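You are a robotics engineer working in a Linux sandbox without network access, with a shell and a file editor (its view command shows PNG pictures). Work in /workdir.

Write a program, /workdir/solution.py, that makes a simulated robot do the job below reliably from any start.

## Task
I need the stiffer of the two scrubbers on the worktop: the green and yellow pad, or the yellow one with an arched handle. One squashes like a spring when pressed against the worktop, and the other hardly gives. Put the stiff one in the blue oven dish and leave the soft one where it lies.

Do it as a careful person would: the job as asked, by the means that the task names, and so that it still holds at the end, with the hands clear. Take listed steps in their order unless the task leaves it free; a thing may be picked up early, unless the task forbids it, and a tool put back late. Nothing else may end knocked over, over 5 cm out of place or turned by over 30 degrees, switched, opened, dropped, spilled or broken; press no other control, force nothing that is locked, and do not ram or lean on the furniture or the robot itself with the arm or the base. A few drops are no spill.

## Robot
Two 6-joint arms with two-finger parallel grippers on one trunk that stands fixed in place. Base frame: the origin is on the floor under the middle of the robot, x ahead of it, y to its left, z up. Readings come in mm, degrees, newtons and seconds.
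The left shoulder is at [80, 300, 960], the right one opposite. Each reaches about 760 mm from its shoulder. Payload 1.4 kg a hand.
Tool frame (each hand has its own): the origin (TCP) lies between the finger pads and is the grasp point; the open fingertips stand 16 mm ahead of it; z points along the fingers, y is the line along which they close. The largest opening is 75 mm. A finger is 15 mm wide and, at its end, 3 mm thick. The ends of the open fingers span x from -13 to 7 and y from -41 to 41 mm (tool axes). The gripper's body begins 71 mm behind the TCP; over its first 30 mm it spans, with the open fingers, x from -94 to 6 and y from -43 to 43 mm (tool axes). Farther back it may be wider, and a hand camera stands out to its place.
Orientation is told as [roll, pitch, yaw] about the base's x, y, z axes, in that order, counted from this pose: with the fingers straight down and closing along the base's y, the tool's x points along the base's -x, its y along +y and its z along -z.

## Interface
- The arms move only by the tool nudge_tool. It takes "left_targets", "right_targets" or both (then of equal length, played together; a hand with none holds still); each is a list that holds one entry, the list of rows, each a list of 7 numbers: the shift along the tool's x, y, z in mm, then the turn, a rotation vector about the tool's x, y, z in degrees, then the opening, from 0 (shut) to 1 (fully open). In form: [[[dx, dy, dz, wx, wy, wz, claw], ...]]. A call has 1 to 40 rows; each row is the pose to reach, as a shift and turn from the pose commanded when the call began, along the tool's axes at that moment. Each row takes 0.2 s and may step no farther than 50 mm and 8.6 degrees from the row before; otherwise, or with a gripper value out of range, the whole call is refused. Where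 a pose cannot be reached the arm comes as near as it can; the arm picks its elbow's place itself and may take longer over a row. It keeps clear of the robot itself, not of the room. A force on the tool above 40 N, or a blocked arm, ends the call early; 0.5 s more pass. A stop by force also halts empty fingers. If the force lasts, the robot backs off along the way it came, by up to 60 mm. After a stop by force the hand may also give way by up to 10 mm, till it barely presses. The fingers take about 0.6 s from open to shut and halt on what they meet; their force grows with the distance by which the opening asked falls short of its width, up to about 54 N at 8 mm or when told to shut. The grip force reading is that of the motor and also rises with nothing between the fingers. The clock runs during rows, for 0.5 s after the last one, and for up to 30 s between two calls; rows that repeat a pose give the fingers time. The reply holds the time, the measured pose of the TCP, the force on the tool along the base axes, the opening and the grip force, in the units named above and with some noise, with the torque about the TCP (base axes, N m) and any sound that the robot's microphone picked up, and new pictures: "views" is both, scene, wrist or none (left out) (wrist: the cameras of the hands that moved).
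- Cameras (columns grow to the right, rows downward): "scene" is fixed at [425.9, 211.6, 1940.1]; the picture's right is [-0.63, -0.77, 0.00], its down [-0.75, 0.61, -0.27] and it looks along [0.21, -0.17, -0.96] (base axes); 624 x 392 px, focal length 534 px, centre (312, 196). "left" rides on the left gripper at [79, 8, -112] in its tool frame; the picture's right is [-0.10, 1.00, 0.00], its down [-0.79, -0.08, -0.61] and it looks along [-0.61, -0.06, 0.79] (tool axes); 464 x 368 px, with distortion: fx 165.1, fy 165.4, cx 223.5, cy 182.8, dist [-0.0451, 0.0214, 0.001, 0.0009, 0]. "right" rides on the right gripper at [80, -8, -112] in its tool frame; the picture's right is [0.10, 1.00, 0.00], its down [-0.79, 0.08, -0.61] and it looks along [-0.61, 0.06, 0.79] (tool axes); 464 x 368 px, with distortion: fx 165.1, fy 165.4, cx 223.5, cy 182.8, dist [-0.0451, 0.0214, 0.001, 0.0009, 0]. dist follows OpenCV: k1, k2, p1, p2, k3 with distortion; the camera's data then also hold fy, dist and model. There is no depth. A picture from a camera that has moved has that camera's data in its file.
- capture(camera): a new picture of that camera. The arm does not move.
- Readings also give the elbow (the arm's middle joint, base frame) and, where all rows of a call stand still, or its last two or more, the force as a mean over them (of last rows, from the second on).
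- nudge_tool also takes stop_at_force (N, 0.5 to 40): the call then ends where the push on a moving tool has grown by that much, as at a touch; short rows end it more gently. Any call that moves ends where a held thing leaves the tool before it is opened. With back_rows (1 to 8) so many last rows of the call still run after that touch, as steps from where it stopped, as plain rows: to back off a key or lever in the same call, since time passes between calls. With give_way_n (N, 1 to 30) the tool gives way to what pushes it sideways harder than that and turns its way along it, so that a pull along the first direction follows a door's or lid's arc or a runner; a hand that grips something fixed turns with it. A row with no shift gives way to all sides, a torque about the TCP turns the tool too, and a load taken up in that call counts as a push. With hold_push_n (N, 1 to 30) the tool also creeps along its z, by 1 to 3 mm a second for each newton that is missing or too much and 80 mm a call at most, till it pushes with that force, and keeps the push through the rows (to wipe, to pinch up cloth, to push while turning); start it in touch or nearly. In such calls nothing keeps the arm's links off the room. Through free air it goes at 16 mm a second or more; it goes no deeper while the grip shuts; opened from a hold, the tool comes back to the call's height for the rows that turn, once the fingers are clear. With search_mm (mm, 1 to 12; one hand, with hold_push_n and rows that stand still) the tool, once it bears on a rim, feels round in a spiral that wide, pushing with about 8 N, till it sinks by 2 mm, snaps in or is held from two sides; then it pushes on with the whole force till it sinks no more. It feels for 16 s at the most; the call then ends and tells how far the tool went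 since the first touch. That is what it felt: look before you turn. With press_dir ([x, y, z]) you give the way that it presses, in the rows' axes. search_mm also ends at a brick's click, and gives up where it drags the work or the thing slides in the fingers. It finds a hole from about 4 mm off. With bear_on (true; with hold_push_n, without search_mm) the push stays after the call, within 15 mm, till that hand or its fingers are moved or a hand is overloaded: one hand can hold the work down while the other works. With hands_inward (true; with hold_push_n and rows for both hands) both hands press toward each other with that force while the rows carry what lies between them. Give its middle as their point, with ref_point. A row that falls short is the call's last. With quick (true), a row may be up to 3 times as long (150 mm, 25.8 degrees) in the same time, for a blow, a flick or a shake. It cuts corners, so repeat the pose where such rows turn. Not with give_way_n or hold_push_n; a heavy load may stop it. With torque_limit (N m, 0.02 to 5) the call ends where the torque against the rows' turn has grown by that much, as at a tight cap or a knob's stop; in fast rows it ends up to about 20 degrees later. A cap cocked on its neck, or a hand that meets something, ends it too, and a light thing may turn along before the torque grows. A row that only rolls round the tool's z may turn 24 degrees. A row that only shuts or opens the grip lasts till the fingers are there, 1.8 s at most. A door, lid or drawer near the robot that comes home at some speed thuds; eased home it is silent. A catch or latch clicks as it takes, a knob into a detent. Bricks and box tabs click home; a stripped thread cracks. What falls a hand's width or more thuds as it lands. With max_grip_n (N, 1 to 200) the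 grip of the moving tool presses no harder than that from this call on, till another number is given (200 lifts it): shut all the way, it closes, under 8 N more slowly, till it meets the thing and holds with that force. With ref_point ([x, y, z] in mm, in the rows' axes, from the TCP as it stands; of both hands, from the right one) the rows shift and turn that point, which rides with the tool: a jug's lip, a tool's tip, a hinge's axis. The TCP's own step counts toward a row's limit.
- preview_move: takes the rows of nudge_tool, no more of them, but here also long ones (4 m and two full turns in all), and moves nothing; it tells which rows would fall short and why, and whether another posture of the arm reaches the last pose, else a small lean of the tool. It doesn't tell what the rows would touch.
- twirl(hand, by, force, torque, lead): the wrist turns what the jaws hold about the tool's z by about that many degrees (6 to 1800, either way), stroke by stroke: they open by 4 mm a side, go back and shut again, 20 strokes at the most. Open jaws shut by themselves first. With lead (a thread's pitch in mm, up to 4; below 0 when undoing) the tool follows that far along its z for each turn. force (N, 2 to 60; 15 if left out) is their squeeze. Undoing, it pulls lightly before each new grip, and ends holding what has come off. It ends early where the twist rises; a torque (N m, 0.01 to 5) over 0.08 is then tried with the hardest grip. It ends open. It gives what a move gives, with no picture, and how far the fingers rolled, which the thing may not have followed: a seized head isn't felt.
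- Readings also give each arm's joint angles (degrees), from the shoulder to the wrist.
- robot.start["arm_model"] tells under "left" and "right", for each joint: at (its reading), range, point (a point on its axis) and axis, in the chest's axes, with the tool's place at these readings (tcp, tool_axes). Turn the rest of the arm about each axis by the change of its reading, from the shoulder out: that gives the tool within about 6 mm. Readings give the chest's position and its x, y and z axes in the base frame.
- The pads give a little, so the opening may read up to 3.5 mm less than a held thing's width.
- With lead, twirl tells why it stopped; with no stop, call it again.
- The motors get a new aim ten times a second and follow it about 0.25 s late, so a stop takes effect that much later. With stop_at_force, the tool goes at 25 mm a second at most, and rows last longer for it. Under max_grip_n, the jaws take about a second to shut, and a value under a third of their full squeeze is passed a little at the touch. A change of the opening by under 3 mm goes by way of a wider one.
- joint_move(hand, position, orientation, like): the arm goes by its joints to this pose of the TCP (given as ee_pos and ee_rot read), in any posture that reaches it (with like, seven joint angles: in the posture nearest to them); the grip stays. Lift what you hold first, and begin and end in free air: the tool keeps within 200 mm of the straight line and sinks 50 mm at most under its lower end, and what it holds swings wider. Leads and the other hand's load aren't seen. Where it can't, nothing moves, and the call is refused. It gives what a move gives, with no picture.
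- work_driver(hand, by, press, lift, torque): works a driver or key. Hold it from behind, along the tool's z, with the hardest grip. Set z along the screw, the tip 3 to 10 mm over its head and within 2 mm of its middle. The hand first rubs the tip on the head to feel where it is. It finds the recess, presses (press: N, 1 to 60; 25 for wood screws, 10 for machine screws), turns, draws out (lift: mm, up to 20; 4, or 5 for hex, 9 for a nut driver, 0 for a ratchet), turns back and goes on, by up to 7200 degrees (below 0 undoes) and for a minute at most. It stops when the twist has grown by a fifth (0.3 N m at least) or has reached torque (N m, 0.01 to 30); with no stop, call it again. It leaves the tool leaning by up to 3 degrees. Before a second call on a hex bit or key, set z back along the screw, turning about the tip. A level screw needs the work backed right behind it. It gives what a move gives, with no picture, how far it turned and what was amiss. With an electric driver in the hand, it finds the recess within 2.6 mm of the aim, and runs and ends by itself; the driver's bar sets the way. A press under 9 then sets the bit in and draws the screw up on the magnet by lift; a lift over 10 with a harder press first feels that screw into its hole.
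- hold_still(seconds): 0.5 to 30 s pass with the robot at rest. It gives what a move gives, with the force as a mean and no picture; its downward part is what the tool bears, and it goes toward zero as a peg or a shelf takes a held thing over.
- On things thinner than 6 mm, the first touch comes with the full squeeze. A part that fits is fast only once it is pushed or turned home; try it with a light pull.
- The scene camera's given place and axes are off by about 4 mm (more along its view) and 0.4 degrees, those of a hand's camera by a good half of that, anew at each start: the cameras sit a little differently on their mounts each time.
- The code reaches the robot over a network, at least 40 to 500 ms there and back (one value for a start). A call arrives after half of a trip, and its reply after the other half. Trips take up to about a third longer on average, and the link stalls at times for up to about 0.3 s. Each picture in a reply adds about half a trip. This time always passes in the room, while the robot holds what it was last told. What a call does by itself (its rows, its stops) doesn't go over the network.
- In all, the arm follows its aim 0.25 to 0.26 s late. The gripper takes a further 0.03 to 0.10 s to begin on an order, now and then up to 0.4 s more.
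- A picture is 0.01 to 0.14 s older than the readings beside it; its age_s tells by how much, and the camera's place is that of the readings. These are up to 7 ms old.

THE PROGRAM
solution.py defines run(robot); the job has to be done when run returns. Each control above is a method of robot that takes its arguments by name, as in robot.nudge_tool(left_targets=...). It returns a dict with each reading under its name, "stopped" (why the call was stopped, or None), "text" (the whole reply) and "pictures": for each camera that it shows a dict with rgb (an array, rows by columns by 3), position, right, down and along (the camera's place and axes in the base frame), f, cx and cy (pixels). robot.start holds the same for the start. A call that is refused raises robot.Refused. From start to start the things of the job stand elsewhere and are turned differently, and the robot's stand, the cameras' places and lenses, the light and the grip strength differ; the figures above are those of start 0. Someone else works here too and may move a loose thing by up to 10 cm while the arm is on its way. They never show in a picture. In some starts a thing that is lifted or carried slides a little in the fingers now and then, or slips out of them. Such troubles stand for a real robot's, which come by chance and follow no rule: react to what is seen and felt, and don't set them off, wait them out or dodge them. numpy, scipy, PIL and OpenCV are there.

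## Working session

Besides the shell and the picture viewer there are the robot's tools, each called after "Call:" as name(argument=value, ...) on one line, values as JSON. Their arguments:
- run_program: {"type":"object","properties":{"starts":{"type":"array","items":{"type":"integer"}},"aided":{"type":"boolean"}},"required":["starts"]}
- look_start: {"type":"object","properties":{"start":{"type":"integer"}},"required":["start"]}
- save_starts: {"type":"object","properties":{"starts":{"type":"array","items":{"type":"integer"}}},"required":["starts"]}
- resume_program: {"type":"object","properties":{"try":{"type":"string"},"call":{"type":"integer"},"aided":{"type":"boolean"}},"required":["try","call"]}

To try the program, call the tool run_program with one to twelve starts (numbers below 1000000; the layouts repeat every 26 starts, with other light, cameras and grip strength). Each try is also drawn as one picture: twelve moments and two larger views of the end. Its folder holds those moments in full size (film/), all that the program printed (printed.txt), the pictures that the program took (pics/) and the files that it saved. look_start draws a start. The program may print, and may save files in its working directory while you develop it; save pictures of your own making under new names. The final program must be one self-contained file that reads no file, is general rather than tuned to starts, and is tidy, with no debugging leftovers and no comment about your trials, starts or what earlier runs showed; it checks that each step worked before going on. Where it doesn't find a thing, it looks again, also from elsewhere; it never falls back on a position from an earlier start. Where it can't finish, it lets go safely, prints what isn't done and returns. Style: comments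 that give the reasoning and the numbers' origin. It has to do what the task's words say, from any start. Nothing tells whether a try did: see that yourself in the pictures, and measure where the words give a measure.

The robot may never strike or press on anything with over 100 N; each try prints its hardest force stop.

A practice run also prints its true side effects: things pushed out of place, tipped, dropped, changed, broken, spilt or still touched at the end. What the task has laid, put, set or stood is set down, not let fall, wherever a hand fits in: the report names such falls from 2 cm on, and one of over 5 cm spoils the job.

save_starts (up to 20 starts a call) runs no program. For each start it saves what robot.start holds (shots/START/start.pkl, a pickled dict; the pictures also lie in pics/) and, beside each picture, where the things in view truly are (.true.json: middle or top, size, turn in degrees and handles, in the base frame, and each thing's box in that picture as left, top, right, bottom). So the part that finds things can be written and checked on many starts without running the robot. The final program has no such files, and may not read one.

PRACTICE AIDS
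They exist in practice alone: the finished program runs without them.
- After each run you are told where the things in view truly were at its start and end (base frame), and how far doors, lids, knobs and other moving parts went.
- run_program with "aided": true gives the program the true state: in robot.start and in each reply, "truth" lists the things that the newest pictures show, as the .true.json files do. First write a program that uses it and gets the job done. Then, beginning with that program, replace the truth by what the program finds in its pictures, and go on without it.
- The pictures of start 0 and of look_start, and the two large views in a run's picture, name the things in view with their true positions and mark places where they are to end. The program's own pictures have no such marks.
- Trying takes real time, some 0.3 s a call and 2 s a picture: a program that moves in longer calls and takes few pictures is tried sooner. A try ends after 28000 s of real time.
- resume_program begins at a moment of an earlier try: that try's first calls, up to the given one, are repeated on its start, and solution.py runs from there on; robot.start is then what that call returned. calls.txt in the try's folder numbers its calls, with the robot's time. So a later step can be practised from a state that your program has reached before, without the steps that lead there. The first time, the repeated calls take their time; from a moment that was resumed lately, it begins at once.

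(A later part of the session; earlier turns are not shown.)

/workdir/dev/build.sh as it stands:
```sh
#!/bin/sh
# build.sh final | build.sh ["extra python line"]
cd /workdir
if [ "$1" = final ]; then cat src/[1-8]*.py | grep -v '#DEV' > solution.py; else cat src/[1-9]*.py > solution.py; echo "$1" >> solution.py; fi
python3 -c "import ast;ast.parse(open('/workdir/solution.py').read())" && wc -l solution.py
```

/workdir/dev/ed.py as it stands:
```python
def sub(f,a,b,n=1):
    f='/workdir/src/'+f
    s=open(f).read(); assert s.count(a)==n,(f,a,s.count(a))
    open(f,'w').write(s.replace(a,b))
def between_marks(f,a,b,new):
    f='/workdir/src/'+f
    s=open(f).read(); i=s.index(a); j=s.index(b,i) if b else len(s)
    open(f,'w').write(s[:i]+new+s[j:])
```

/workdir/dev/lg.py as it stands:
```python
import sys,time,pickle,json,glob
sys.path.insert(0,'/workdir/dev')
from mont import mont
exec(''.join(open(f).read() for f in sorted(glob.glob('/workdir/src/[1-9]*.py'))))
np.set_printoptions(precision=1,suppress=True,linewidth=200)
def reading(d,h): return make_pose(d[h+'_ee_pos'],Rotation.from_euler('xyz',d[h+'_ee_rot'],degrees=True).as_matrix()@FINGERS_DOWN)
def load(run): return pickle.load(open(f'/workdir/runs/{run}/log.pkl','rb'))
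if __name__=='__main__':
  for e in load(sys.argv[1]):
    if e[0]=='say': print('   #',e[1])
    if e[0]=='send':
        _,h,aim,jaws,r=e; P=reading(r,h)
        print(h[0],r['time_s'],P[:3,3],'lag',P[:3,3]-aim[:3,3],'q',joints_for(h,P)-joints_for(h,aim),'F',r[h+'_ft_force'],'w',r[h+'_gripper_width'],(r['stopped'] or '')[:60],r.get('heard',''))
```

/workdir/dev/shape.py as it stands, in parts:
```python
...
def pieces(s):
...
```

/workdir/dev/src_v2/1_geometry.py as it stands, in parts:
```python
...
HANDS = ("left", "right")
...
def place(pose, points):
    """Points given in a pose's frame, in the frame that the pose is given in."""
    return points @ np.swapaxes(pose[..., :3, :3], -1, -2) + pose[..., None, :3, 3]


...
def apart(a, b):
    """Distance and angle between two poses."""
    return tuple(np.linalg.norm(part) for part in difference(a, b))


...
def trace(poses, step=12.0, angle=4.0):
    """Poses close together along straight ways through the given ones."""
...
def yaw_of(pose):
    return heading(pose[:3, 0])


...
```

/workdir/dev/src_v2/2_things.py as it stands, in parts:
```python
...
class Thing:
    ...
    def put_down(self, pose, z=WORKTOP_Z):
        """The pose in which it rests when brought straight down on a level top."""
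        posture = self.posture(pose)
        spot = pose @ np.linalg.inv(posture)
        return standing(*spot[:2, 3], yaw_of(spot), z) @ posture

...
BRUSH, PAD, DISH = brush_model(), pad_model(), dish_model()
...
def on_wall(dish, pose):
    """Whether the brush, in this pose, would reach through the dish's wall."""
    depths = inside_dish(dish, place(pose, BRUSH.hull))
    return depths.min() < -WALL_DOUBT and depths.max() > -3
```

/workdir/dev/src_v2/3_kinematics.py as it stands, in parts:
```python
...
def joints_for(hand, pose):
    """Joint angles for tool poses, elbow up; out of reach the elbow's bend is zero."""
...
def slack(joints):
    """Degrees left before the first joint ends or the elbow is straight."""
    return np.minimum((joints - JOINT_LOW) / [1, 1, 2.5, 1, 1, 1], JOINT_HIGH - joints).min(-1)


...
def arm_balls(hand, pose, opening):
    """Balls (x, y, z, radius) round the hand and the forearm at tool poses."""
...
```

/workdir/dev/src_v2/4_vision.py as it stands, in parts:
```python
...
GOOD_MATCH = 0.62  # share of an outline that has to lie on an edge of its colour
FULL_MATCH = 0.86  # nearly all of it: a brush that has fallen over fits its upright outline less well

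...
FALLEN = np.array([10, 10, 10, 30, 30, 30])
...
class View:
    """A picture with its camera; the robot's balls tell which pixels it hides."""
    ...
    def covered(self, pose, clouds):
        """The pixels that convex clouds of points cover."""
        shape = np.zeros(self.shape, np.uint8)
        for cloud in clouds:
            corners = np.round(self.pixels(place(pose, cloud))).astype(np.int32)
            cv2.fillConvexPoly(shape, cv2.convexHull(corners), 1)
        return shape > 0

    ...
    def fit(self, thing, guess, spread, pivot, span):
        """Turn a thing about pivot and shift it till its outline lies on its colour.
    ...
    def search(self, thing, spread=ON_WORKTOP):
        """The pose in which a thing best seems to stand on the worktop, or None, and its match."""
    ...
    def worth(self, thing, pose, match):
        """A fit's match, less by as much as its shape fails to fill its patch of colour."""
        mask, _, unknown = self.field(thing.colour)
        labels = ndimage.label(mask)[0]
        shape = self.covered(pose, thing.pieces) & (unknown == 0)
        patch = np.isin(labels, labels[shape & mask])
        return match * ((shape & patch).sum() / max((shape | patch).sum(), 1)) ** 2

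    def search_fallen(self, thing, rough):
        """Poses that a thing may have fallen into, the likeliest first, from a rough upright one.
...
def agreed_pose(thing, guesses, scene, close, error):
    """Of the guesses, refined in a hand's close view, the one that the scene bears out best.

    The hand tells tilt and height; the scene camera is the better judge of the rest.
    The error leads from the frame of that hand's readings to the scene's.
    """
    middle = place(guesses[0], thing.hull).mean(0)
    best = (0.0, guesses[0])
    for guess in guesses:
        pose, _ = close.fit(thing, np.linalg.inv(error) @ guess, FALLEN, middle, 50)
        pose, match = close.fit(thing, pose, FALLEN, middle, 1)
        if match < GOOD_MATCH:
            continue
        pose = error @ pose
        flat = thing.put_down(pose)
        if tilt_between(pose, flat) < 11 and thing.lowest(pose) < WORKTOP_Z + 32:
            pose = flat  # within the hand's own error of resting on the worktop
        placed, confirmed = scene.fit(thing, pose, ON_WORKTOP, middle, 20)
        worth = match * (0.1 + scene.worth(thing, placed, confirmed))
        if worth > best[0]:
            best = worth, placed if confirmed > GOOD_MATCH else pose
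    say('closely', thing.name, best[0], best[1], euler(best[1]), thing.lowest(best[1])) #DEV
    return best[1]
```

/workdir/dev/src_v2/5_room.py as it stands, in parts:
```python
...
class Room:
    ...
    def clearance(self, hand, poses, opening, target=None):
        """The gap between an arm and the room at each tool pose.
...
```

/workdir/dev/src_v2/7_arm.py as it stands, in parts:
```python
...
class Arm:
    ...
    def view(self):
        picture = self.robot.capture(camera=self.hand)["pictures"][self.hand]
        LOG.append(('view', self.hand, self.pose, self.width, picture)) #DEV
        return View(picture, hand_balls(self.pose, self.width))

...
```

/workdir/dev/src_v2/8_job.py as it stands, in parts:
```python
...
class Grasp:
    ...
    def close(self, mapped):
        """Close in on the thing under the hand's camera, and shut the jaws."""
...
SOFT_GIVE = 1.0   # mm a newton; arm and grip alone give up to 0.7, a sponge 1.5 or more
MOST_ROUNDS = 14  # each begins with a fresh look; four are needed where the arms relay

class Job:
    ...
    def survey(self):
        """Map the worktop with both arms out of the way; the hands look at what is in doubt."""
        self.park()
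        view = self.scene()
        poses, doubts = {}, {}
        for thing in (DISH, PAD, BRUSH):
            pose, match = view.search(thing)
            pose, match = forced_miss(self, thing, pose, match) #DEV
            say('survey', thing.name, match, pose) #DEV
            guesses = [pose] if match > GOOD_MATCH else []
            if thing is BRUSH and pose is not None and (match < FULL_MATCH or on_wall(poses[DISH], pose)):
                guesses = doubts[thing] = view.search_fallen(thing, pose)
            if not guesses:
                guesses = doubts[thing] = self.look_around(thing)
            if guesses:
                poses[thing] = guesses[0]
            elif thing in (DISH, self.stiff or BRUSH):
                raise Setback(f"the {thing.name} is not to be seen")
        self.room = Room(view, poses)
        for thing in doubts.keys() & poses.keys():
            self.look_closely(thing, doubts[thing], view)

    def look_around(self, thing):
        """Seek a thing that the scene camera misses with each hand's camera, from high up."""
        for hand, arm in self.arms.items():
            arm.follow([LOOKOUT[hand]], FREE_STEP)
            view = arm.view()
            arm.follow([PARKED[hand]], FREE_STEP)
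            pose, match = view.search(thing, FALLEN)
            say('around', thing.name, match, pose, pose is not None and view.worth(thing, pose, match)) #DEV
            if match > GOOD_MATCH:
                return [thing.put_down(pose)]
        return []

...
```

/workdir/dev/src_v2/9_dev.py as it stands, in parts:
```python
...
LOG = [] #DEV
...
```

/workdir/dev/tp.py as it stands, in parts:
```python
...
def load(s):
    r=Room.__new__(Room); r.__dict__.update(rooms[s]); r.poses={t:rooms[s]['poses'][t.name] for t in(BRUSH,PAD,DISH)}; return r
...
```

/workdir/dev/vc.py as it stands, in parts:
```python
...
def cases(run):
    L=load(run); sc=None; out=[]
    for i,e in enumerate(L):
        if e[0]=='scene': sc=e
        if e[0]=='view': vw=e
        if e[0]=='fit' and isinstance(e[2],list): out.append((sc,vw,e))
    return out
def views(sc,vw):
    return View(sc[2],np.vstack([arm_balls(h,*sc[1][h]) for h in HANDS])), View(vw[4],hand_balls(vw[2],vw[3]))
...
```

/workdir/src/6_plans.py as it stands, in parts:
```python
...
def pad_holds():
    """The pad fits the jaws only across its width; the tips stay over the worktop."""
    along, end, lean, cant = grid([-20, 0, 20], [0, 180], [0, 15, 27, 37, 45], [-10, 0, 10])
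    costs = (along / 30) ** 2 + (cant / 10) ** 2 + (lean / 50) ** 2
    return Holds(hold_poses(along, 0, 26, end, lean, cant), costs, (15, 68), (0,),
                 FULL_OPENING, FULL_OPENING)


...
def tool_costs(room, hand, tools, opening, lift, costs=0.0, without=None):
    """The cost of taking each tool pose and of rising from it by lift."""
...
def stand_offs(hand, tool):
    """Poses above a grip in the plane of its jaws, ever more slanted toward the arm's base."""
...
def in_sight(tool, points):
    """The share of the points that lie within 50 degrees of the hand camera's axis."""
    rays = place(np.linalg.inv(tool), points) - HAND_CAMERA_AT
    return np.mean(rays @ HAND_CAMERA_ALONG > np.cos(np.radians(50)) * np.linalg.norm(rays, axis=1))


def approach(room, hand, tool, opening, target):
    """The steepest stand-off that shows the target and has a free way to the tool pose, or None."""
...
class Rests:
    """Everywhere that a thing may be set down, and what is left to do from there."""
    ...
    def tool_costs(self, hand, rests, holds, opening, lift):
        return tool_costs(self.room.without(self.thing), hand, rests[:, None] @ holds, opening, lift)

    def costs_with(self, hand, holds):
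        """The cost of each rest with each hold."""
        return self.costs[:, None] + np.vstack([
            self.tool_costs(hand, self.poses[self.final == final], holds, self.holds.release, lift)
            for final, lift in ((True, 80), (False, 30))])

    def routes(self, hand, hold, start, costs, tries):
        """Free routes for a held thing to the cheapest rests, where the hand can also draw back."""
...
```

Call:
run_program(starts=[31,36,54])

```text
start 31: the program ran to its end; ended at 280 s after 106 calls; force stops 0; side effects: none; picture: runs/017_start31/film.png
truly, at the start (base frame, mm): scrubbing brush middle [565.0, -376.0, 952.0], turned 146.0 degrees; baking dish top [571.0, 117.0, 916.0], turned -84.0 degrees; oven dish middle [571.0, 117.0, 940.0], turned -84.0 degrees
truly, at the end (base frame, mm): scrubbing brush middle [590.0, 130.0, 958.0], turned -119.0 degrees; baking dish top [571.0, 117.0, 916.0], turned -84.0 degrees; oven dish middle [571.0, 117.0, 940.0], turned -84.0 degrees
truly, parts that move: front right burner knob turns from 0 (shut) to 245 (open) degrees: 230 at the start, 230 to 230 on the way, 230 at the end; back right burner knob turns from 0 (shut) to 245 (open) degrees: 0 at the start, 0 to 0 on the way, 0 at the end; blender rotor turns from 0 (shut) to 360 (open) degrees: 0 at the start, 0 to 0 on the way, 0 at the end
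Looking again: the pad is not where it was.
Looking again: the pad is not where it was.
The brush gives 0.20 mm a newton: the brush is the stiffer.
Done: the brush is in the dish.

start 36: the program ran to its end; ended at 143 s after 56 calls; force stops 0; side effects: none; picture: runs/017_start36/film.png
truly, at the start (base frame, mm): scrubbing brush middle [591.0, -39.0, 952.0], turned 10.0 degrees; baking dish top [660.0, 391.0, 916.0], turned 90.0 degrees; oven dish middle [660.0, 391.0, 940.0], turned 90.0 degrees; sponge middle [770.0, 131.0, 926.0]; pantry cupboard left door middle [544.0, -189.0, 483.0], turned to 0.0 degrees (shut 0.0, open 100.0)
truly, at the end (base frame, mm): scrubbing brush middle [649.0, 361.0, 958.0], turned 52.0 degrees; baking dish top [660.0, 391.0, 916.0], turned 90.0 degrees; oven dish middle [660.0, 391.0, 940.0], turned 90.0 degrees
truly, parts that move: pantry cupboard left door turns from 0 (shut) to 100 (open) degrees: 0 at the start, 0 to 0 on the way, 0 at the end; blender rotor turns from 0 (shut) to 360 (open) degrees: 0 at the start, 0 to 0 on the way, 0 at the end; dial turns from 0 (shut) to 355 (open) degrees: 0 at the start, 0 to 0 on the way, 0 at the end
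The brush gives 0.48 mm a newton: the brush is the stiffer.
Done: the brush is in the dish.

start 54: the program ran to its end; ended at 135 s after 59 calls; force stops 0; side effects: none; picture: runs/017_start54/film.png
truly, at the start (base frame, mm): scrubbing brush middle [617.0, -31.0, 952.0], turned 141.0 degrees; baking dish top [635.0, 285.0, 916.0], turned -77.0 degrees; oven dish middle [635.0, 285.0, 940.0], turned -77.0 degrees; pantry cupboard left door middle [544.0, -239.0, 483.0], turned to 0.0 degrees (shut 0.0, open 100.0)
truly, at the end (base frame, mm): scrubbing brush middle [618.0, 324.0, 958.0], turned 140.0 degrees; baking dish top [635.0, 285.0, 916.0], turned -77.0 degrees; oven dish middle [635.0, 285.0, 940.0], turned -77.0 degrees
truly, parts that move: pantry cupboard left door turns from 0 (shut) to 100 (open) degrees: 0 at the start, 0 to 0 on the way, 0 at the end; blender rotor turns from 0 (shut) to 360 (open) degrees: 0 at the start, 0 to 0 on the way, 0 at the end; dial turns from 0 (shut) to 355 (open) degrees: 0 at the start, 0 to 0 on the way, 0 at the end
The brush gives 0.43 mm a newton: the brush is the stiffer.
Done: the brush is in the dish.
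```

```bash
cd /workdir && for s in 31 36 54; do echo == $s; grep -v "survey dish\|others\|cheapest\|^press\|^before\|^survey\|^route" runs/017_start$s/say.txt | cut -c1-130 | head -40; done; cat dev/vw.py
```

```text
== 31
around pad 0.94 [630.9 -83.5 900.0 158.4] 0.60
around brush 0.61 [502.1 -244.2 905.3 -58.2] 0.25
around brush 0.93 [571.0 -375.5 901.8 146.5] 0.79
closely brush 0.99 [558.3 -379.4 910.0 146.0] [0.0 0.0] 910.00
closely pad 0.21 [647.4 -154.2 940.0 175.5] [-15.0 1.6] 927.73
sight pad 0.89 [662.4 -124.0 951.0 176.8] [-9.2 -30.8 14.7] [0.9 -7.3 1.5]
SETBACK the pad is not where it was
around pad 0.97 [661.5 -110.2 895.6 160.7] 0.75
around brush 0.59 [502.0 -239.9 903.2 -58.7] 0.25
around brush 0.93 [572.7 -376.4 900.5 146.4] 0.82
closely brush 1.00 [558.2 -379.4 910.0 145.9] [0.0 0.0] 910.00
closely pad 0.21 [642.4 -162.5 940.6 179.2] [-14.4 -0.0] 929.38
sight pad 0.89 [660.6 -126.5 951.4 178.4] [-14.4 -36.3 14.9] [0.8 -7.6 -0.6]
SETBACK the pad is not where it was
around pad 0.95 [621.2 -77.2 897.6 157.0] 0.65
around brush 0.58 [500.3 -228.7 909.8 -72.2] 0.19
around brush 0.93 [572.5 -375.7 900.9 146.3] 0.83
closely brush 0.99 [558.3 -379.4 910.0 145.9] [0.0 0.0] 910.00
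closely pad 0.21 [645.0 -153.1 940.1 175.9] [-14.6 1.5] 928.15
pick r c1.5 s18 t-52 b10 w0
sight brush 0.95 [563.9 -373.9 906.3 146.6] [-1.5 -7.7 -3.7] [0.1 -1.1 0.6]
sight brush 0.97 [564.1 -377.2 906.3 146.2] [-2.0 2.7 -0.0] [-0.2 0.5 -0.3]
sight brush 0.85 [563.7 -377.7 906.3 146.7] [0.1 0.6 -0.0] [0.9 -0.4 0.4]
sight brush 0.82 [564.6 -377.8 906.2 146.5] [0.0 -0.7 0.2] [0.1 -0.3 0.3]
shut 26.00 0.87
sight brush 0.84 [564.6 -377.8 906.5 146.8] [-0.1 -0.2 0.2] [0.3 0.1 0.1]
sight brush 0.82 [561.6 -376.1 930.6 146.9] [0.4 0.5 0.1] [-0.1 -0.3 -0.1]
sight brush 0.86 [594.9 -240.4 941.7 175.0] [0.4 -0.9 0.4] [-0.3 -0.0 0.2]
sight brush 0.88 [596.8 -240.1 1040.5 175.2] [-0.1 0.6 -0.6] [0.8 -0.3 0.0]
sight brush 0.92 [569.0 71.5 992.4 -121.5] [1.8 6.2 -0.8] [3.4 -1.8 -1.1]
lowered [1.4 1.9 2.4] 34.75
around pad 0.96 [636.1 -91.2 887.7 158.0] 0.76
around brush 0.97 [536.9 95.4 878.0 -121.3] 0.89
closely brush 0.83 [559.0 80.1 910.0 -120.4] [-0.0 0.0] 910.00
closely pad 0.21 [643.5 -158.4 944.0 176.6] [-14.6 1.0] 932.18
== 36
around pad 0.97 [785.6 129.4 925.9 90.4] 0.77
around brush 0.98 [596.5 -39.0 928.8 9.8] 0.87
closely brush 0.93 [587.8 -36.0 910.0 9.7] [0.0 0.0] 910.00
pick l c1.6 s-24 t45 b-20 w0
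sight brush 0.97 [587.3 -50.2 924.5 11.2] [-2.8 -13.9 14.5] [-2.6 -2.2 1.4]
sight brush 0.97 [585.3 -50.5 924.9 11.1] [-2.0 0.1 0.4] [-0.1 0.4 -0.1]
sight brush 0.95 [583.6 -50.0 922.5 10.8] [-1.7 0.9 -2.3] [0.4 0.5 -0.3]
sight brush 0.87 [583.9 -49.3 921.9 11.4] [0.9 1.1 2.6] [-0.2 -0.1 0.5]
shut 25.90 0.36
sight brush 0.87 [584.7 -48.3 922.9 11.4] [0.3 0.2 0.4] [-0.0 -0.1 -0.0]
sight brush 0.88 [582.6 -47.2 949.2 11.4] [0.0 0.1 -0.7] [0.2 0.4 0.2]
sight brush 0.85 [602.3 72.6 953.1 23.7] [-1.5 -0.3 -0.4] [0.3 0.9 -0.5]
sight brush 0.80 [616.1 153.8 1008.0 32.8] [-3.4 -0.5 -2.1] [-0.6 2.7 0.1]
sight brush 0.84 [626.0 356.0 1012.3 53.4] [1.2 0.6 -0.2] [0.9 -0.3 -0.4]
lowered [-4.6 -2.4 -6.0] 22.58
around pad 0.97 [781.5 130.3 926.8 90.4] 0.79
around brush 0.98 [648.2 357.9 927.5 53.6] 0.90
closely brush 0.98 [648.0 362.1 910.0 51.8] [-0.0 0.0] 910.00
== 54
around pad 0.98 [762.6 20.5 897.7 88.1] 0.73
around brush 0.95 [616.6 -32.0 892.7 139.9] 0.63
closely brush 0.81 [609.8 -31.5 910.0 140.7] [-0.0 -0.0] 910.00
pick l c1.4 s18 t-52 b0 w0
sight brush 0.96 [616.2 -26.4 906.7 140.2] [-1.7 -8.0 -3.3] [-0.3 -1.1 -0.5]
sight brush 0.97 [618.6 -24.4 906.8 140.2] [-0.5 -3.1 0.0] [-0.2 0.0 0.1]
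sight brush 0.86 [619.7 -25.6 906.9 140.0] [-1.6 0.2 0.2] [-0.3 0.2 -0.2]
sight brush 0.88 [619.6 -23.7 907.9 139.8] [2.6 0.1 -4.3] [1.3 -0.6 -0.1]
shut 25.30 0.93
sight brush 0.88 [619.5 -24.0 907.5 139.7] [-0.2 -0.0 0.0] [0.0 -0.1 -0.1]
sight brush 0.82 [618.1 -23.1 931.5 139.8] [-0.3 0.1 -0.2] [-0.1 -0.0 0.1]
sight brush 0.78 [620.1 9.2 936.7 139.7] [-0.5 0.3 -0.2] [0.2 0.0 0.1]
sight brush 0.82 [620.2 45.8 992.8 139.2] [1.0 -1.0 0.1] [-0.5 -0.5 -0.0]
sight brush 0.84 [620.1 330.2 990.6 139.2] [2.7 -0.0 -2.5] [-0.5 -2.7 -0.3]
lowered [0.8 0.5 -3.0] 26.50
around pad 0.97 [763.9 20.0 896.9 88.2] 0.71
around brush 0.98 [615.8 329.3 912.9 139.8] 0.93
closely brush 0.99 [615.4 324.9 910.0 139.4] [-0.0 0.0] 910.00
import sys; sys.path.insert(0,'/workdir/dev')
from lg import *
ims=[]
for run in sys.argv[1:]:
    run,_,sel=run.partition(':'); L=load(run); out=[]
    for i,e in enumerate(L):
        if e[0] in('view','scene'):
            im=np.ascontiguousarray(np.asarray(e[-1]['rgb'])[...,::-1]); im=cv2.resize(im,(464,368 if e[0]=='view' else 291)); im=np.pad(im,((0,368-len(im)),(0,0),(0,0)))
            nxt=L[i+1][1][:50] if i+1<len(L) and L[i+1][0]=='say' else ''
            cv2.putText(im,f'{run} #{len(out)}',(2,15),0,.5,(0,0,255)); cv2.putText(im,nxt,(2,360),0,.45,(0,255,255)); out.append(im)
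    ims+=eval(f'out[{sel or ":"}]')
cv2.imwrite('/workdir/dev/a.png',mont(ims[:16],4))
```

```bash
cd /workdir && python3 dev/vw.py 017_start31:0:8 && python3 - <<'EOF'
import pickle,numpy as np
r=pickle.load(open('/workdir/dev/rooms.pkl','rb'))[5]['poses']['pad']; print(r[:3,3],np.degrees(np.arctan2(r[1,0],r[0,0])))
EOF
```

```text
[ 724.96903851 -163.47218484  910.0000047 ] 89.73341062389517
```

View /workdir/dev/a.png

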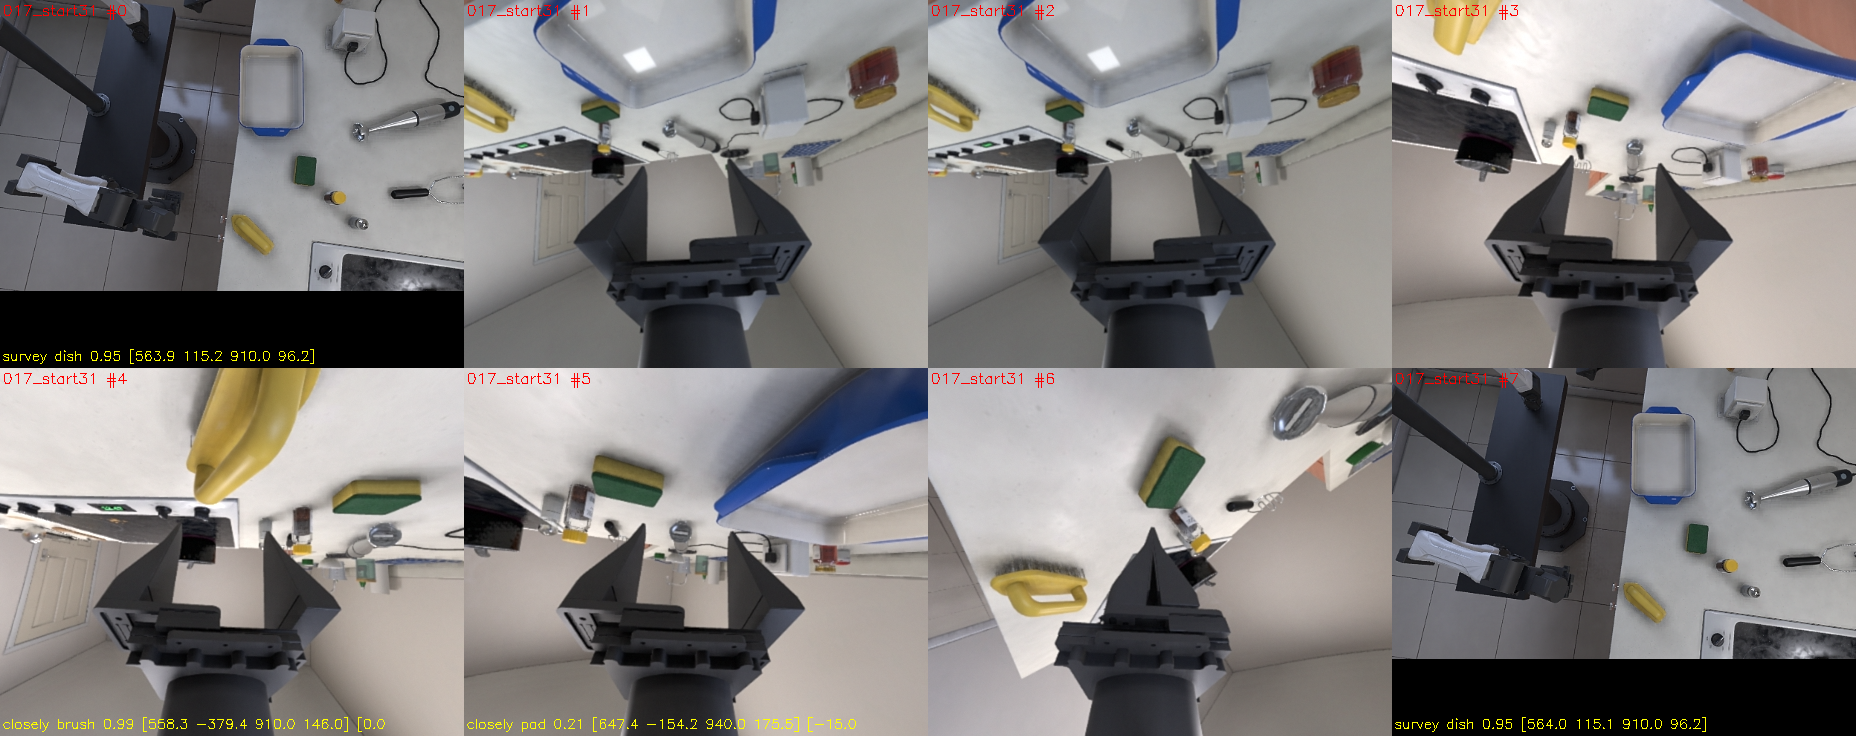

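```bash
cd /workdir && cat > dev/e4.py <<'EOF'
import sys; sys.path.insert(0,'/workdir/dev')
from ed import *
sub('4_vision.py','''    middle = place(guesses[0], thing.hull).mean(0)
    best = (0.0, guesses[0])
    for guess in guesses:
        pose, _''','''    afresh, _ = close.search(thing, FALLEN)
    best = (0.0, guesses[0])
    for guess in guesses + ([] if afresh is None else [error @ afresh]):
        middle = place(guess, thing.hull).mean(0)
        pose, _''')
sub('4_vision.py','''    """Of the guesses, refined in a hand's close view, the one that the scene bears out best.
''','''    """Of the guesses and a new search, refined in a hand's close view, the one that the scene bears out best.
''')
sub('4_vision.py','''FULL_MATCH = 0.86 ''','''GOOD_WORTH = 0.45  # the match, less for an ill-filled patch: jars' lids are yellow too
FULL_MATCH = 0.86 ''')
sub('8_job.py','''            if match > GOOD_MATCH:
                return [thing.put_down(pose)]''','''            if match > GOOD_MATCH and view.worth(thing, pose, match) > GOOD_WORTH:
                return [thing.put_down(pose)]''')
EOF
python3 dev/e4.py; cat dev/tfall.py | head -30; dev/build.sh "FORCE['pad']=True"
```

```text
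import sys; sys.path.insert(0,'/workdir/dev')
from vc import *
ims=[]
for a in sys.argv[1:]:
    run,_,k=a.partition(':')
    sc,vw,e=cases(run)[int(k or 0)]; S,H=views(sc,vw); t0=time.time(); err=e[5] if len(e)>5 else np.eye(4)
    p,m=S.search(BRUSH); G=S.search_fallen(BRUSH,p); t1=time.time()
    P=agreed_pose(BRUSH,G,S,H,err)
    print(run,f'upright {m:.2f} n={len(G)} {t1-t0:.1f}s {time.time()-t1:.1f}s',LOG[-1][1],'middle',place(P,np.array([[0,0,42.]]))[0])
    ims+=[draw(S,sc[2],P,380),draw(H,vw[4],H.fit(BRUSH,np.linalg.inv(err)@P,HAND_ERROR,P[:3,3],40)[0],800)]
cv2.imwrite('/workdir/dev/a.png',mont(ims,4))
1534 solution.py
```

Call:
run_program(starts=[21,5,7,14])

```text
start 21: the program ran to its end; ended at 79 s after 33 calls; force stops 0; side effects: none; picture: runs/018_start21/film.png
truly, at the start (base frame, mm): scrubbing brush middle [613.0, -299.0, 952.0], turned 180.0 degrees; baking dish top [487.0, 168.0, 916.0], turned 7.0 degrees; oven dish middle [487.0, 168.0, 940.0], turned 7.0 degrees; blender plug middle [680.0, 347.0, 978.0], turned 0.0 degrees; lid middle [650.0, 580.0, 1002.0], turned 90.0 degrees; front right burner knob middle [667.0, -415.0, 926.0], turned to 230.0 degrees (shut 0.0, open 245.0); back right burner knob middle [667.0, -515.0, 926.0], turned to 0.0 degrees (shut 0.0, open 245.0)
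truly, at the end (base frame, mm): scrubbing brush middle [614.0, -296.0, 952.0], turned 179.0 degrees; baking dish top [487.0, 168.0, 916.0], turned 7.0 degrees; oven dish middle [487.0, 168.0, 940.0], turned 7.0 degrees; sponge middle [569.0, -123.0, 926.0]; blender plug middle [680.0, 347.0, 978.0], turned 0.0 degrees; front right burner knob middle [667.0, -415.0, 926.0], turned to 230.0 degrees (shut 0.0, open 245.0); lid middle [665.0, -180.0, 1004.0], turned 110.0 degrees; spice jar middle [665.0, -180.0, 960.0], turned 110.0 degrees; back right burner knob middle [667.0, -515.0, 926.0], turned to 0.0 degrees (shut 0.0, open 245.0); lid middle [650.0, 580.0, 1002.0], turned 90.0 degrees; honey jar middle [650.0, 580.0, 958.0], turned 90.0 degrees
truly, parts that move: front right burner knob turns from 0 (shut) to 245 (open) degrees: 230 at the start, 230 to 230 on the way, 230 at the end; back right burner knob turns from 0 (shut) to 245 (open) degrees: 0 at the start, 0 to 0 on the way, 0 at the end; blender rotor turns from 0 (shut) to 360 (open) degrees: 0 at the start, 0 to 0 on the way, 0 at the end
The pad gives 2.06 mm a newton.
The brush gives 0.37 mm a newton: the pad is the stiffer.
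Not done: the stiffer scrubber is not in the dish, as no hand can get a grip on the pad.

start 5: the program ran to its end; ended at 76 s after 32 calls; force stops 0; side effects: none; picture: runs/018_start5/film.png
truly, at the start (base frame, mm): scrubbing brush middle [565.0, -376.0, 952.0], turned 146.0 degrees; baking dish top [571.0, 117.0, 916.0], turned -84.0 degrees; oven dish middle [571.0, 117.0, 940.0], turned -84.0 degrees
truly, at the end (base frame, mm): scrubbing brush middle [567.0, -374.0, 952.0], turned 145.0 degrees; baking dish top [571.0, 117.0, 916.0], turned -84.0 degrees; oven dish middle [571.0, 117.0, 940.0], turned -84.0 degrees
truly, parts that move: blender rotor turns from 0 (shut) to 360 (open) degrees: 0 at the start, 0 to 0 on the way, 0 at the end; front right burner knob turns from 0 (shut) to 245 (open) degrees: 230 at the start, 230 to 230 on the way, 230 at the end; back right burner knob turns from 0 (shut) to 245 (open) degrees: 0 at the start, 0 to 0 on the way, 0 at the end
The pad gives 1.84 mm a newton.
The brush gives 0.34 mm a newton: the pad is the stiffer.
Not done: the stiffer scrubber is not in the dish, as no hand can get a grip on the pad.

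start 7: the program ran to its end; ended at 82 s after 33 calls; force stops 0; side effects: none; picture: runs/018_start7/film.png
truly, at the start (base frame, mm): scrubbing brush middle [530.0, -308.0, 952.0], turned -94.0 degrees; baking dish top [619.0, 129.0, 916.0], turned 82.0 degrees; oven dish middle [619.0, 129.0, 940.0], turned 82.0 degrees; honey jar middle [800.0, 480.0, 958.0], turned 90.0 degrees
truly, at the end (base frame, mm): scrubbing brush middle [533.0, -306.0, 952.0], turned -108.0 degrees; baking dish top [619.0, 129.0, 916.0], turned 82.0 degrees; oven dish middle [619.0, 129.0, 940.0], turned 82.0 degrees
truly, parts that move: blender rotor turns from 0 (shut) to 360 (open) degrees: 0 at the start, 0 to 0 on the way, 0 at the end; front right burner knob turns from 0 (shut) to 245 (open) degrees: 230 at the start, 230 to 230 on the way, 230 at the end; back right burner knob turns from 0 (shut) to 245 (open) degrees: 0 at the start, 0 to 0 on the way, 0 at the end
The pad gives 2.64 mm a newton.
The brush gives 0.42 mm a newton: the pad is the stiffer.
Not done: the stiffer scrubber is not in the dish, as no hand can get a grip on the pad.

start 14: the program ran to its end; ended at 89 s after 40 calls; force stops 0; side effects: none; picture: runs/018_start14/film.png
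truly, at the start (base frame, mm): scrubbing brush middle [576.0, -280.0, 952.0], turned 89.0 degrees; baking dish top [642.0, 267.0, 916.0], turned -92.0 degrees; oven dish middle [642.0, 267.0, 940.0], turned -92.0 degrees; sponge middle [724.0, -70.0, 926.0]; pantry cupboard left door middle [544.0, -239.0, 483.0], turned to 0.0 degrees (shut 0.0, open 100.0)
truly, at the end (base frame, mm): scrubbing brush middle [576.0, -280.0, 952.0], turned 103.0 degrees; baking dish top [642.0, 267.0, 916.0], turned -92.0 degrees; oven dish middle [642.0, 267.0, 940.0], turned -92.0 degrees
truly, parts that move: pantry cupboard left door turns from 0 (shut) to 100 (open) degrees: 0 at the start, 0 to 0 on the way, 0 at the end; blender rotor turns from 0 (shut) to 360 (open) degrees: 0 at the start, 0 to 0 on the way, 0 at the end; front right burner knob turns from 0 (shut) to 245 (open) degrees: 230 at the start, 230 to 230 on the way, 230 at the end; back right burner knob turns from 0 (shut) to 245 (open) degrees: 0 at the start, 0 to 0 on the way, 0 at the end
The pad gives 2.73 mm a newton.
The brush gives 0.51 mm a newton: the pad is the stiffer.
Not done: the stiffer scrubber is not in the dish, as no hand can get a grip on the pad.
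```

```bash
cd /workdir && cat > dev/tpad.py <<'EOF'
import sys; sys.path.insert(0,'/workdir/dev')
from tp import *
for s in range(26):
    r=load(s); P=r.poses[PAD]; H=pad_holds()
    tools=P@H.poses
    best=max(slack(joints_for(h,tools)).max() for h in HANDS)
    c=min(tool_costs(r,h,tools,75,30,H.costs,PAD).min() for h in HANDS)
    print(s,np.r_[P[:2,3],yaw_of(P)],f'slack {best:.0f} cost {c:.1f}',end=' ; ')
EOF
python3 dev/tpad.py
```

```text
0 [826.  46.  90.] slack 0 cost inf ; 1 [814. -18.  91.] slack 0 cost inf ; 2 [767.   9.  90.] slack 0 cost inf ; 3 [763.  30.  90.] slack 0 cost inf ; 4 [773. -49.  90.] slack 0 cost inf ; 5 [ 725. -163.   90.] slack 0 cost inf ; 6 [749. -69.  90.] slack 0 cost inf ; 7 [ 717. -177.   90.] slack 0 cost inf ; 8 [ 769. -111.   90.] slack 0 cost inf ; 9 [ 717. -129.   90.] slack 0 cost inf ; 10 [773. 136.  90.] slack 0 cost inf ; 11 [ 763. -153.   90.] slack 0 cost inf ; 12 [775. -11.  90.] slack 0 cost inf ; 13 [720.  28.  90.] slack 0 cost inf ; 14 [730. -66.  90.] slack 0 cost inf ; 15 [770.  -0.  90.] slack 0 cost inf ; 16 [ 720. -177.   91.] slack 0 cost inf ; 17 [817. -27.  90.] slack 0 cost inf ; 18 [774. 117.  90.] slack 0 cost inf ; 19 [720. -74.  90.] slack 0 cost inf ; 20 [ 773. -113.   90.] slack 0 cost inf ; 21 [ 574. -126.   90.] slack 15 cost 5.4 ; 22 [ 773. -155.   90.] slack 0 cost inf ; 23 [ 763. -136.   90.] slack 0 cost inf ; 24 [779.  -3.  90.] slack 0 cost inf ; 25 [ 724. -105.   90.] slack 0 cost inf ; 
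```

```bash
cd /workdir && cat > dev/tpad.py <<'EOF'
import sys; sys.path.insert(0,'/workdir/dev')
from tp import *
r=load(21); P=r.poses[PAD]; H=pad_holds(); rs=Rests(r,PAD,[])
tools=P@H.poses
for h in HANDS:
    c=tool_costs(r,h,tools,75,30,H.costs,PAD)
    for i in np.flatnonzero(np.isfinite(c)):
        z=H.poses[i][:3,2]
        cw=rs.costs_with(h,H.poses[i][None])[:,0]
        print(h,H.poses[i][:3,3],np.degrees(np.arcsin(z[:2])),f'{c[i]:.1f} clear {r.clearance(h,tools[i][None],75,PAD)[0]:.0f} slack {slack(joints_for(h,tools[i])):.0f}',approach(r,h,tools[i],75,PAD) is not None,f'{cw.min():.1f}',any(rs.routes(h,H.poses[i],P,cw,12)))
        for st in stand_offs(h,tools[i]):
            way=trace([st,tools[i]]); print('   ',slack(joints_for(h,way)).min().round(),r.clearance(h,way,75,PAD).min().round(),in_sight(st,place(P,PAD.pieces[0])))
EOF
python3 dev/tpad.py | head -50
```

```text
right [ 0.  0. 26.] [27. -9.] 9.6 clear 5 slack 8 False 2.4 True
    -3.0 5.0 1.0
    -4.0 5.0 1.0
    -6.0 3.0 1.0
    -7.0 2.0 1.0
right [20.  0. 26.] [37. -8.] 5.4 clear 11 slack 12 False 2.4 True
    2.0 8.0 1.0
    5.0 2.0 1.0
    4.0 -6.0 1.0
    3.0 -12.0 1.0
```

```bash
cd /workdir && grep -l closely runs/01[1-6]*/say.txt | xargs grep -H closely | cut -c6-130; python3 dev/tfall.py $(grep -l closely runs/01[1-6]*/say.txt | cut -d/ -f2) 2>&1 | cut -c1-170
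```

```text
012_start16/say.txt:closely brush 0.38 [676.4 -151.1 942.7 38.3] [36.6 -11.5] 897.17
012_start19/say.txt:closely brush 0.88 [559.3 110.1 957.5 -148.3] [-1.6 107.1] 921.12
012_start2/say.txt:closely brush 0.91 [592.7 134.2 969.5 139.5] [0.6 -0.0] 968.62
012_start5/say.txt:closely brush 0.88 [553.6 6.8 937.4 -110.2] [-25.0 12.6] 902.97
012_start7/say.txt:closely brush 0.92 [586.8 6.1 959.6 -116.4] [-32.2 11.2] 917.34
012_start7/say.txt:closely brush 0.91 [586.4 6.0 959.5 -116.6] [-32.3 11.3] 917.12
012_start7/say.txt:closely brush 0.92 [586.6 5.7 960.0 -117.0] [-32.5 11.8] 917.36
012_start7/say.txt:closely brush 0.91 [586.6 5.7 960.2 -116.1] [-32.1 11.9] 917.99
012_start7/say.txt:closely brush 0.91 [586.7 5.5 959.9 -116.3] [-32.3 11.8] 917.51
012_start7/say.txt:closely brush 0.92 [586.3 6.0 959.7 -117.0] [-32.4 11.5] 917.20
012_start7/say.txt:closely brush 0.92 [586.1 5.6 959.9 -116.9] [-32.4 11.4] 917.44
012_start7/say.txt:closely brush 0.92 [586.0 6.0 960.3 -116.9] [-32.4 11.8] 917.68
012_start7/say.txt:closely brush 0.92 [586.6 5.8 959.3 -116.7] [-32.3 11.0] 916.94
012_start7/say.txt:closely brush 0.93 [586.9 5.6 959.8 -115.5] [-31.8 11.1] 918.05
012_start7/say.txt:closely brush 0.95 [591.1 5.2 958.8 -111.5] [-29.1 13.7] 919.47
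012_start7/say.txt:closely brush 0.92 [586.7 5.7 960.3 -116.1] [-32.3 11.9] 917.85
012_start9/say.txt:closely brush 0.56 [645.2 -148.0 939.8 -0.7] [15.2 -18.7] 918.35
012_start9/say.txt:closely brush 0.59 [645.5 -148.1 939.3 -0.2] [15.3 -18.1] 917.87
012_start9/say.txt:closely brush 0.59 [644.7 -148.4 940.6 -0.5] [15.5 -18.5] 918.80
012_start9/say.txt:closely brush 0.58 [645.0 -148.3 940.2 -0.6] [15.2 -18.4] 918.82
012_start9/say.txt:closely brush 0.59 [645.5 -148.0 939.3 -0.3] [15.1 -18.0] 918.08
012_start9/say.txt:closely brush 0.59 [645.2 -148.3 939.9 -0.5] [15.3 -18.4] 918.34
012_start9/say.txt:closely brush 0.58 [645.2 -148.3 939.9 -0.6] [15.3 -18.4] 918.35
012_start9/say.txt:closely brush 0.75 [623.1 -71.7 974.7 -168.5] [26.2 -97.0] 924.13
013_start19/say.txt:closely brush 0.54 [638.7 -250.5 947.6 -170.7] [-0.0 -109.0] 910.00
013_start19/say.txt:closely brush 0.76 [598.4 -90.0 947.6 115.3] [-0.0 -109.0] 910.00
013_start19/say.txt:closely brush 0.81 [568.0 279.6 947.6 172.7] [-0.0 -109.0] 910.00
013_start21/say.txt:closely brush 0.11 [765.1 584.5 964.2 -150.7] [-32.1 95.1] 903.94
013_start5/say.txt:closely brush 0.52 [545.8 -286.1 947.6 98.0] [-0.0 109.0] 910.00
016_start29/say.txt:closely brush 0.65 [652.1 59.2 910.0 151.7] [0.0 0.0] 910.00
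012_start16 upright 0.65 n=42 3.1s 3.9s closely brush 0.45 [639.1 -103.7 963.1 -144.7] [19.5 -114.4] 910.11 middle [ 665.9 -131.5  946.7]
012_start19 upright 0.56 n=42 2.9s 4.9s closely brush 0.41 [555.7 110.7 947.6 -148.1] [-0.0 109.0] 910.00 middle [534.7 144.4 933.9]
012_start2 upright 0.79 n=42 3.3s 4.7s closely brush 0.92 [593.2 137.5 965.0 141.1] [-1.4 -0.3] 963.12 middle [ 593.9  136.7 1007. ]
012_start5 upright 0.72 n=42 2.9s 4.1s closely brush 0.83 [558.7 -8.8 936.8 -109.6] [-25.6 9.1] 902.40 middle [558.4  10.3 974.2]
012_start7 upright 0.88 n=42 2.9s 3.7s closely brush 0.94 [577.1 9.7 959.3 -119.5] [-31.9 9.9] 917.69 middle [581.6  32.2 994.4]
012_start9 upright 0.69 n=42 3.2s 3.9s closely brush 0.42 [638.8 -85.8 975.2 179.9] [21.8 -107.2] 923.15 middle [ 643.4 -125.9  963.7]
013_start19 upright 0.65 n=42 2.9s 4.4s closely brush 0.54 [638.7 -250.5 947.6 -170.7] [-0.0 -109.0] 910.00 middle [ 645.1 -289.7  933.9]
013_start21 upright 0.47 n=42 2.8s 3.3s closely brush 0.11 [765.1 584.5 964.0 -150.6] [-32.1 94.9] 903.79 middle [743.  620.  960.9]
013_start5 upright 0.65 n=42 3.0s 5.6s closely brush 0.52 [545.8 -286.1 947.6 98.0] [-0.0 109.0] 910.00 middle [ 585.1 -280.6  933.9]
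016_start29 upright 0.84 n=42 2.9s 4.0s closely brush 0.65 [652.1 59.2 910.0 151.7] [0.0 0.0] 910.00 middle [652.1  59.2 952. ]
```

```bash
cd /workdir && cat > dev/tw.py <<'EOF'
import sys; sys.path.insert(0,'/workdir/dev')
from vc import *
ims=[]
for run in sys.argv[1:]:
  for sc,vw,e in cases(run)[:3 if '013_start19' in run else 1]:
    S,H=views(sc,vw); err=e[5] if len(e)>5 else np.eye(4)
    p,m=S.search(BRUSH); G=S.search_fallen(BRUSH,p)
    P=agreed_pose(BRUSH,G,S,H,err)
    q,mm=H.fit(BRUSH,np.linalg.inv(err)@P,FALLEN,P[:3,3],50); q,mm=H.fit(BRUSH,q,FALLEN,P[:3,3],1)
    g,gm=S.fit(BRUSH,G[0],FALLEN,G[0][:3,3],1)
    print(run,f'upright {m:.2f} worth {S.worth(BRUSH,p,m):.2f}; fallen {gm:.2f} worth {S.worth(BRUSH,g,gm):.2f}; close {mm:.2f} worth {H.worth(BRUSH,q,mm):.2f}',LOG[-1][1][14:19])
    if 'start21' in run:
        im=np.ascontiguousarray(np.asarray(sc[2]['rgb'])[...,::-1]); cv2.imwrite('/workdir/dev/a.png',np.hstack([im[:368],np.asarray(vw[4]['rgb'])[...,::-1]]))
EOF
python3 dev/tw.py $(grep -l closely runs/01[1-6]*/say.txt | cut -d/ -f2) 2>&1 | cut -c1-170; tail -12 runs/013_start21/say.txt | cut -c1-120
```

```text
012_start16 upright 0.65 worth 0.24; fallen 0.95 worth 0.46; close 0.80 worth 0.20 0.45 
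012_start19 upright 0.56 worth 0.24; fallen 0.68 worth 0.36; close 0.90 worth 0.80 0.41 
012_start2 upright 0.79 worth 0.68; fallen 0.99 worth 0.91; close 0.94 worth 0.81 0.92 
012_start5 upright 0.72 worth 0.49; fallen 0.99 worth 0.87; close 0.89 worth 0.81 0.83 
012_start7 upright 0.88 worth 0.76; fallen 0.99 worth 0.90; close 0.94 worth 0.84 0.94 
012_start9 upright 0.69 worth 0.28; fallen 0.86 worth 0.42; close 0.79 worth 0.53 0.42 
013_start19 upright 0.65 worth 0.19; fallen 0.92 worth 0.68; close 0.91 worth 0.65 0.54 
013_start19 upright 0.69 worth 0.15; fallen 0.97 worth 0.71; close 0.92 worth 0.86 0.76 
013_start19 upright 0.66 worth 0.26; fallen 0.94 worth 0.72; close 0.93 worth 0.57 0.81 
013_start21 upright 0.47 worth 0.05; fallen 0.61 worth 0.26; close 0.71 worth 0.42 0.11 
013_start5 upright 0.65 worth 0.24; fallen 0.97 worth 0.44; close 0.91 worth 0.14 0.52 
016_start29 upright 0.84 worth 0.63; fallen 0.93 worth 0.71; close 0.88 worth 0.56 0.65 
press 2.38 5.85 1.50 0.43
sight brush 0.85 [615.5 -292.9 923.2 -179.6] [0.3 -0.1 0.0] [0.3 -0.2 0.2]
others dish 0.75 0.01 0.04
others pad 0.96 0.14 0.27
route [536.9 -302.4 1044.8 -179.6] [470.3 149.4 996.0 -149.0] [470.3 149.4 916.0 -149.0] True
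sight brush 0.90 [529.2 -294.0 1056.0 -179.4] [1.4 1.2 0.5] [1.1 -0.9 0.2]
SETBACK FORCED DROP
survey dish 0.75 [488.7 163.8 910.0 7.0]
survey pad 0.96 [573.3 -126.5 910.0 90.2]
survey brush 0.47 [657.0 579.3 910.0 109.5]
cheapest 6.13
closely brush 0.11 [765.1 584.5 964.2 -150.7] [-32.1 95.1] 903.94
```

View /workdir/dev/a.png

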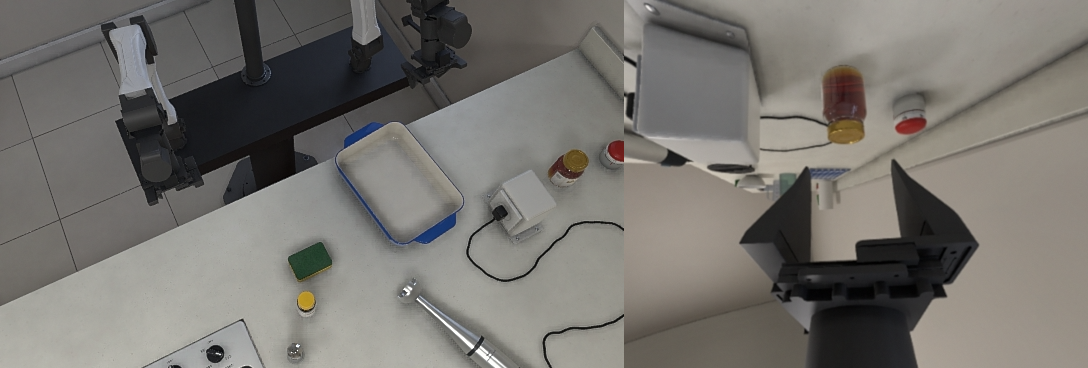

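```bash
cd /workdir && cat > dev/tj.py <<'EOF'
import sys; sys.path.insert(0,'/workdir/dev')
from vc import *
for run in sys.argv[1:]:
    L=load(run); sc=[e for e in L if e[0]=='scene'][0]
    balls=np.vstack([arm_balls(h,p,w) for h,(p,w) in sc[1].items()])
    S=View(sc[2],balls); p,m=S.search(BRUSH)
    mask=ndimage.binary_dilation(S.covered(p,[np.vstack([BRUSH.hull,*BRUSH.pieces])]),iterations=4)
    pic=dict(sc[2]); rgb=np.array(pic['rgb']); rgb[mask]=np.median(rgb[ndimage.binary_dilation(mask,iterations=5)&~mask],axis=0); pic['rgb']=rgb
    S=View(pic,balls); p,m=S.search(BRUSH)
    if p is None: print(run,'none'); continue
    G=S.search_fallen(BRUSH,p)
    if not G: print(run,f'{m:.2f} no fallen'); continue
    g,gm=S.fit(BRUSH,G[0],FALLEN,G[0][:3,3],1)
    print(run,f'upright {m:.2f}; fallen {gm:.2f} worth {S.worth(BRUSH,g,gm):.2f}',g[:3,3].round())
EOF
python3 dev/tj.py $(ls runs | grep "^016\|^018") 2>&1 | cut -c1-170
```

```text
016_start17 upright 0.39; fallen 0.58 worth 0.22 [965. 434. 979.]
016_start20 upright 0.42; fallen 0.60 worth 0.29 [839. 580. 986.]
016_start23 0.32 no fallen
016_start24 upright 0.40; fallen 0.66 worth 0.31 [834. 484. 982.]
016_start28 upright 0.19; fallen 0.90 worth 0.69 [ 916. -329. 1003.]
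016_start29 upright 0.51; fallen 0.70 worth 0.46 [920. 635. 969.]
016_start36 0.38 no fallen
016_start37 upright 0.33; fallen 0.55 worth 0.13 [ 843. -300.  942.]
016_start40 upright 0.34; fallen 0.53 worth 0.09 [ 816. -332. 1000.]
016_start47 0.24 no fallen
016_start51 upright 0.34; fallen 0.60 worth 0.26 [776. 539. 974.]
018_start14 upright 0.34; fallen 0.66 worth 0.13 [ 826. -331.  995.]
018_start21 upright 0.47; fallen 0.61 worth 0.26 [700. 626. 981.]
018_start5 0.34 no fallen
018_start7 0.31 no fallen
```

```bash
cd /workdir && cat > dev/e4.py <<'EOF'
import sys; sys.path.insert(0,'/workdir/dev')
from ed import *
sub('8_job.py','''            if thing is BRUSH and pose is not None and (match < FULL_MATCH or on_wall(poses[DISH], pose)):
                guesses = doubts[thing] = view.search_fallen(thing, pose)
''','''            if thing is BRUSH and self.may_have_fallen(pose, match, poses[DISH]):
                guesses = doubts[thing] = view.search_fallen(thing, pose)
''')
sub('8_job.py','''    def look_around(self, thing):''','''    def may_have_fallen(self, pose, match, dish):
        """Whether a patch of yellow may be the brush, though not standing on a level top."""
        if pose is None or (match >= FULL_MATCH and not on_wall(dish, pose)):
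            return False
        return self.room is None or apart(pose, self.room.poses.get(BRUSH, pose))[0] < MOST_STRAY

    def look_around(self, thing):''')
sub('8_job.py','''MOST_ROUNDS = 14 ''','''MOST_STRAY = 400  # a slip and a bounce take the brush less far; yellow beyond that is a jar's lid
MOST_ROUNDS = 14 ''')
EOF
python3 dev/e4.py; dev/build.sh "FORCE['drop']='rim'"
```

```text
1541 solution.py
```

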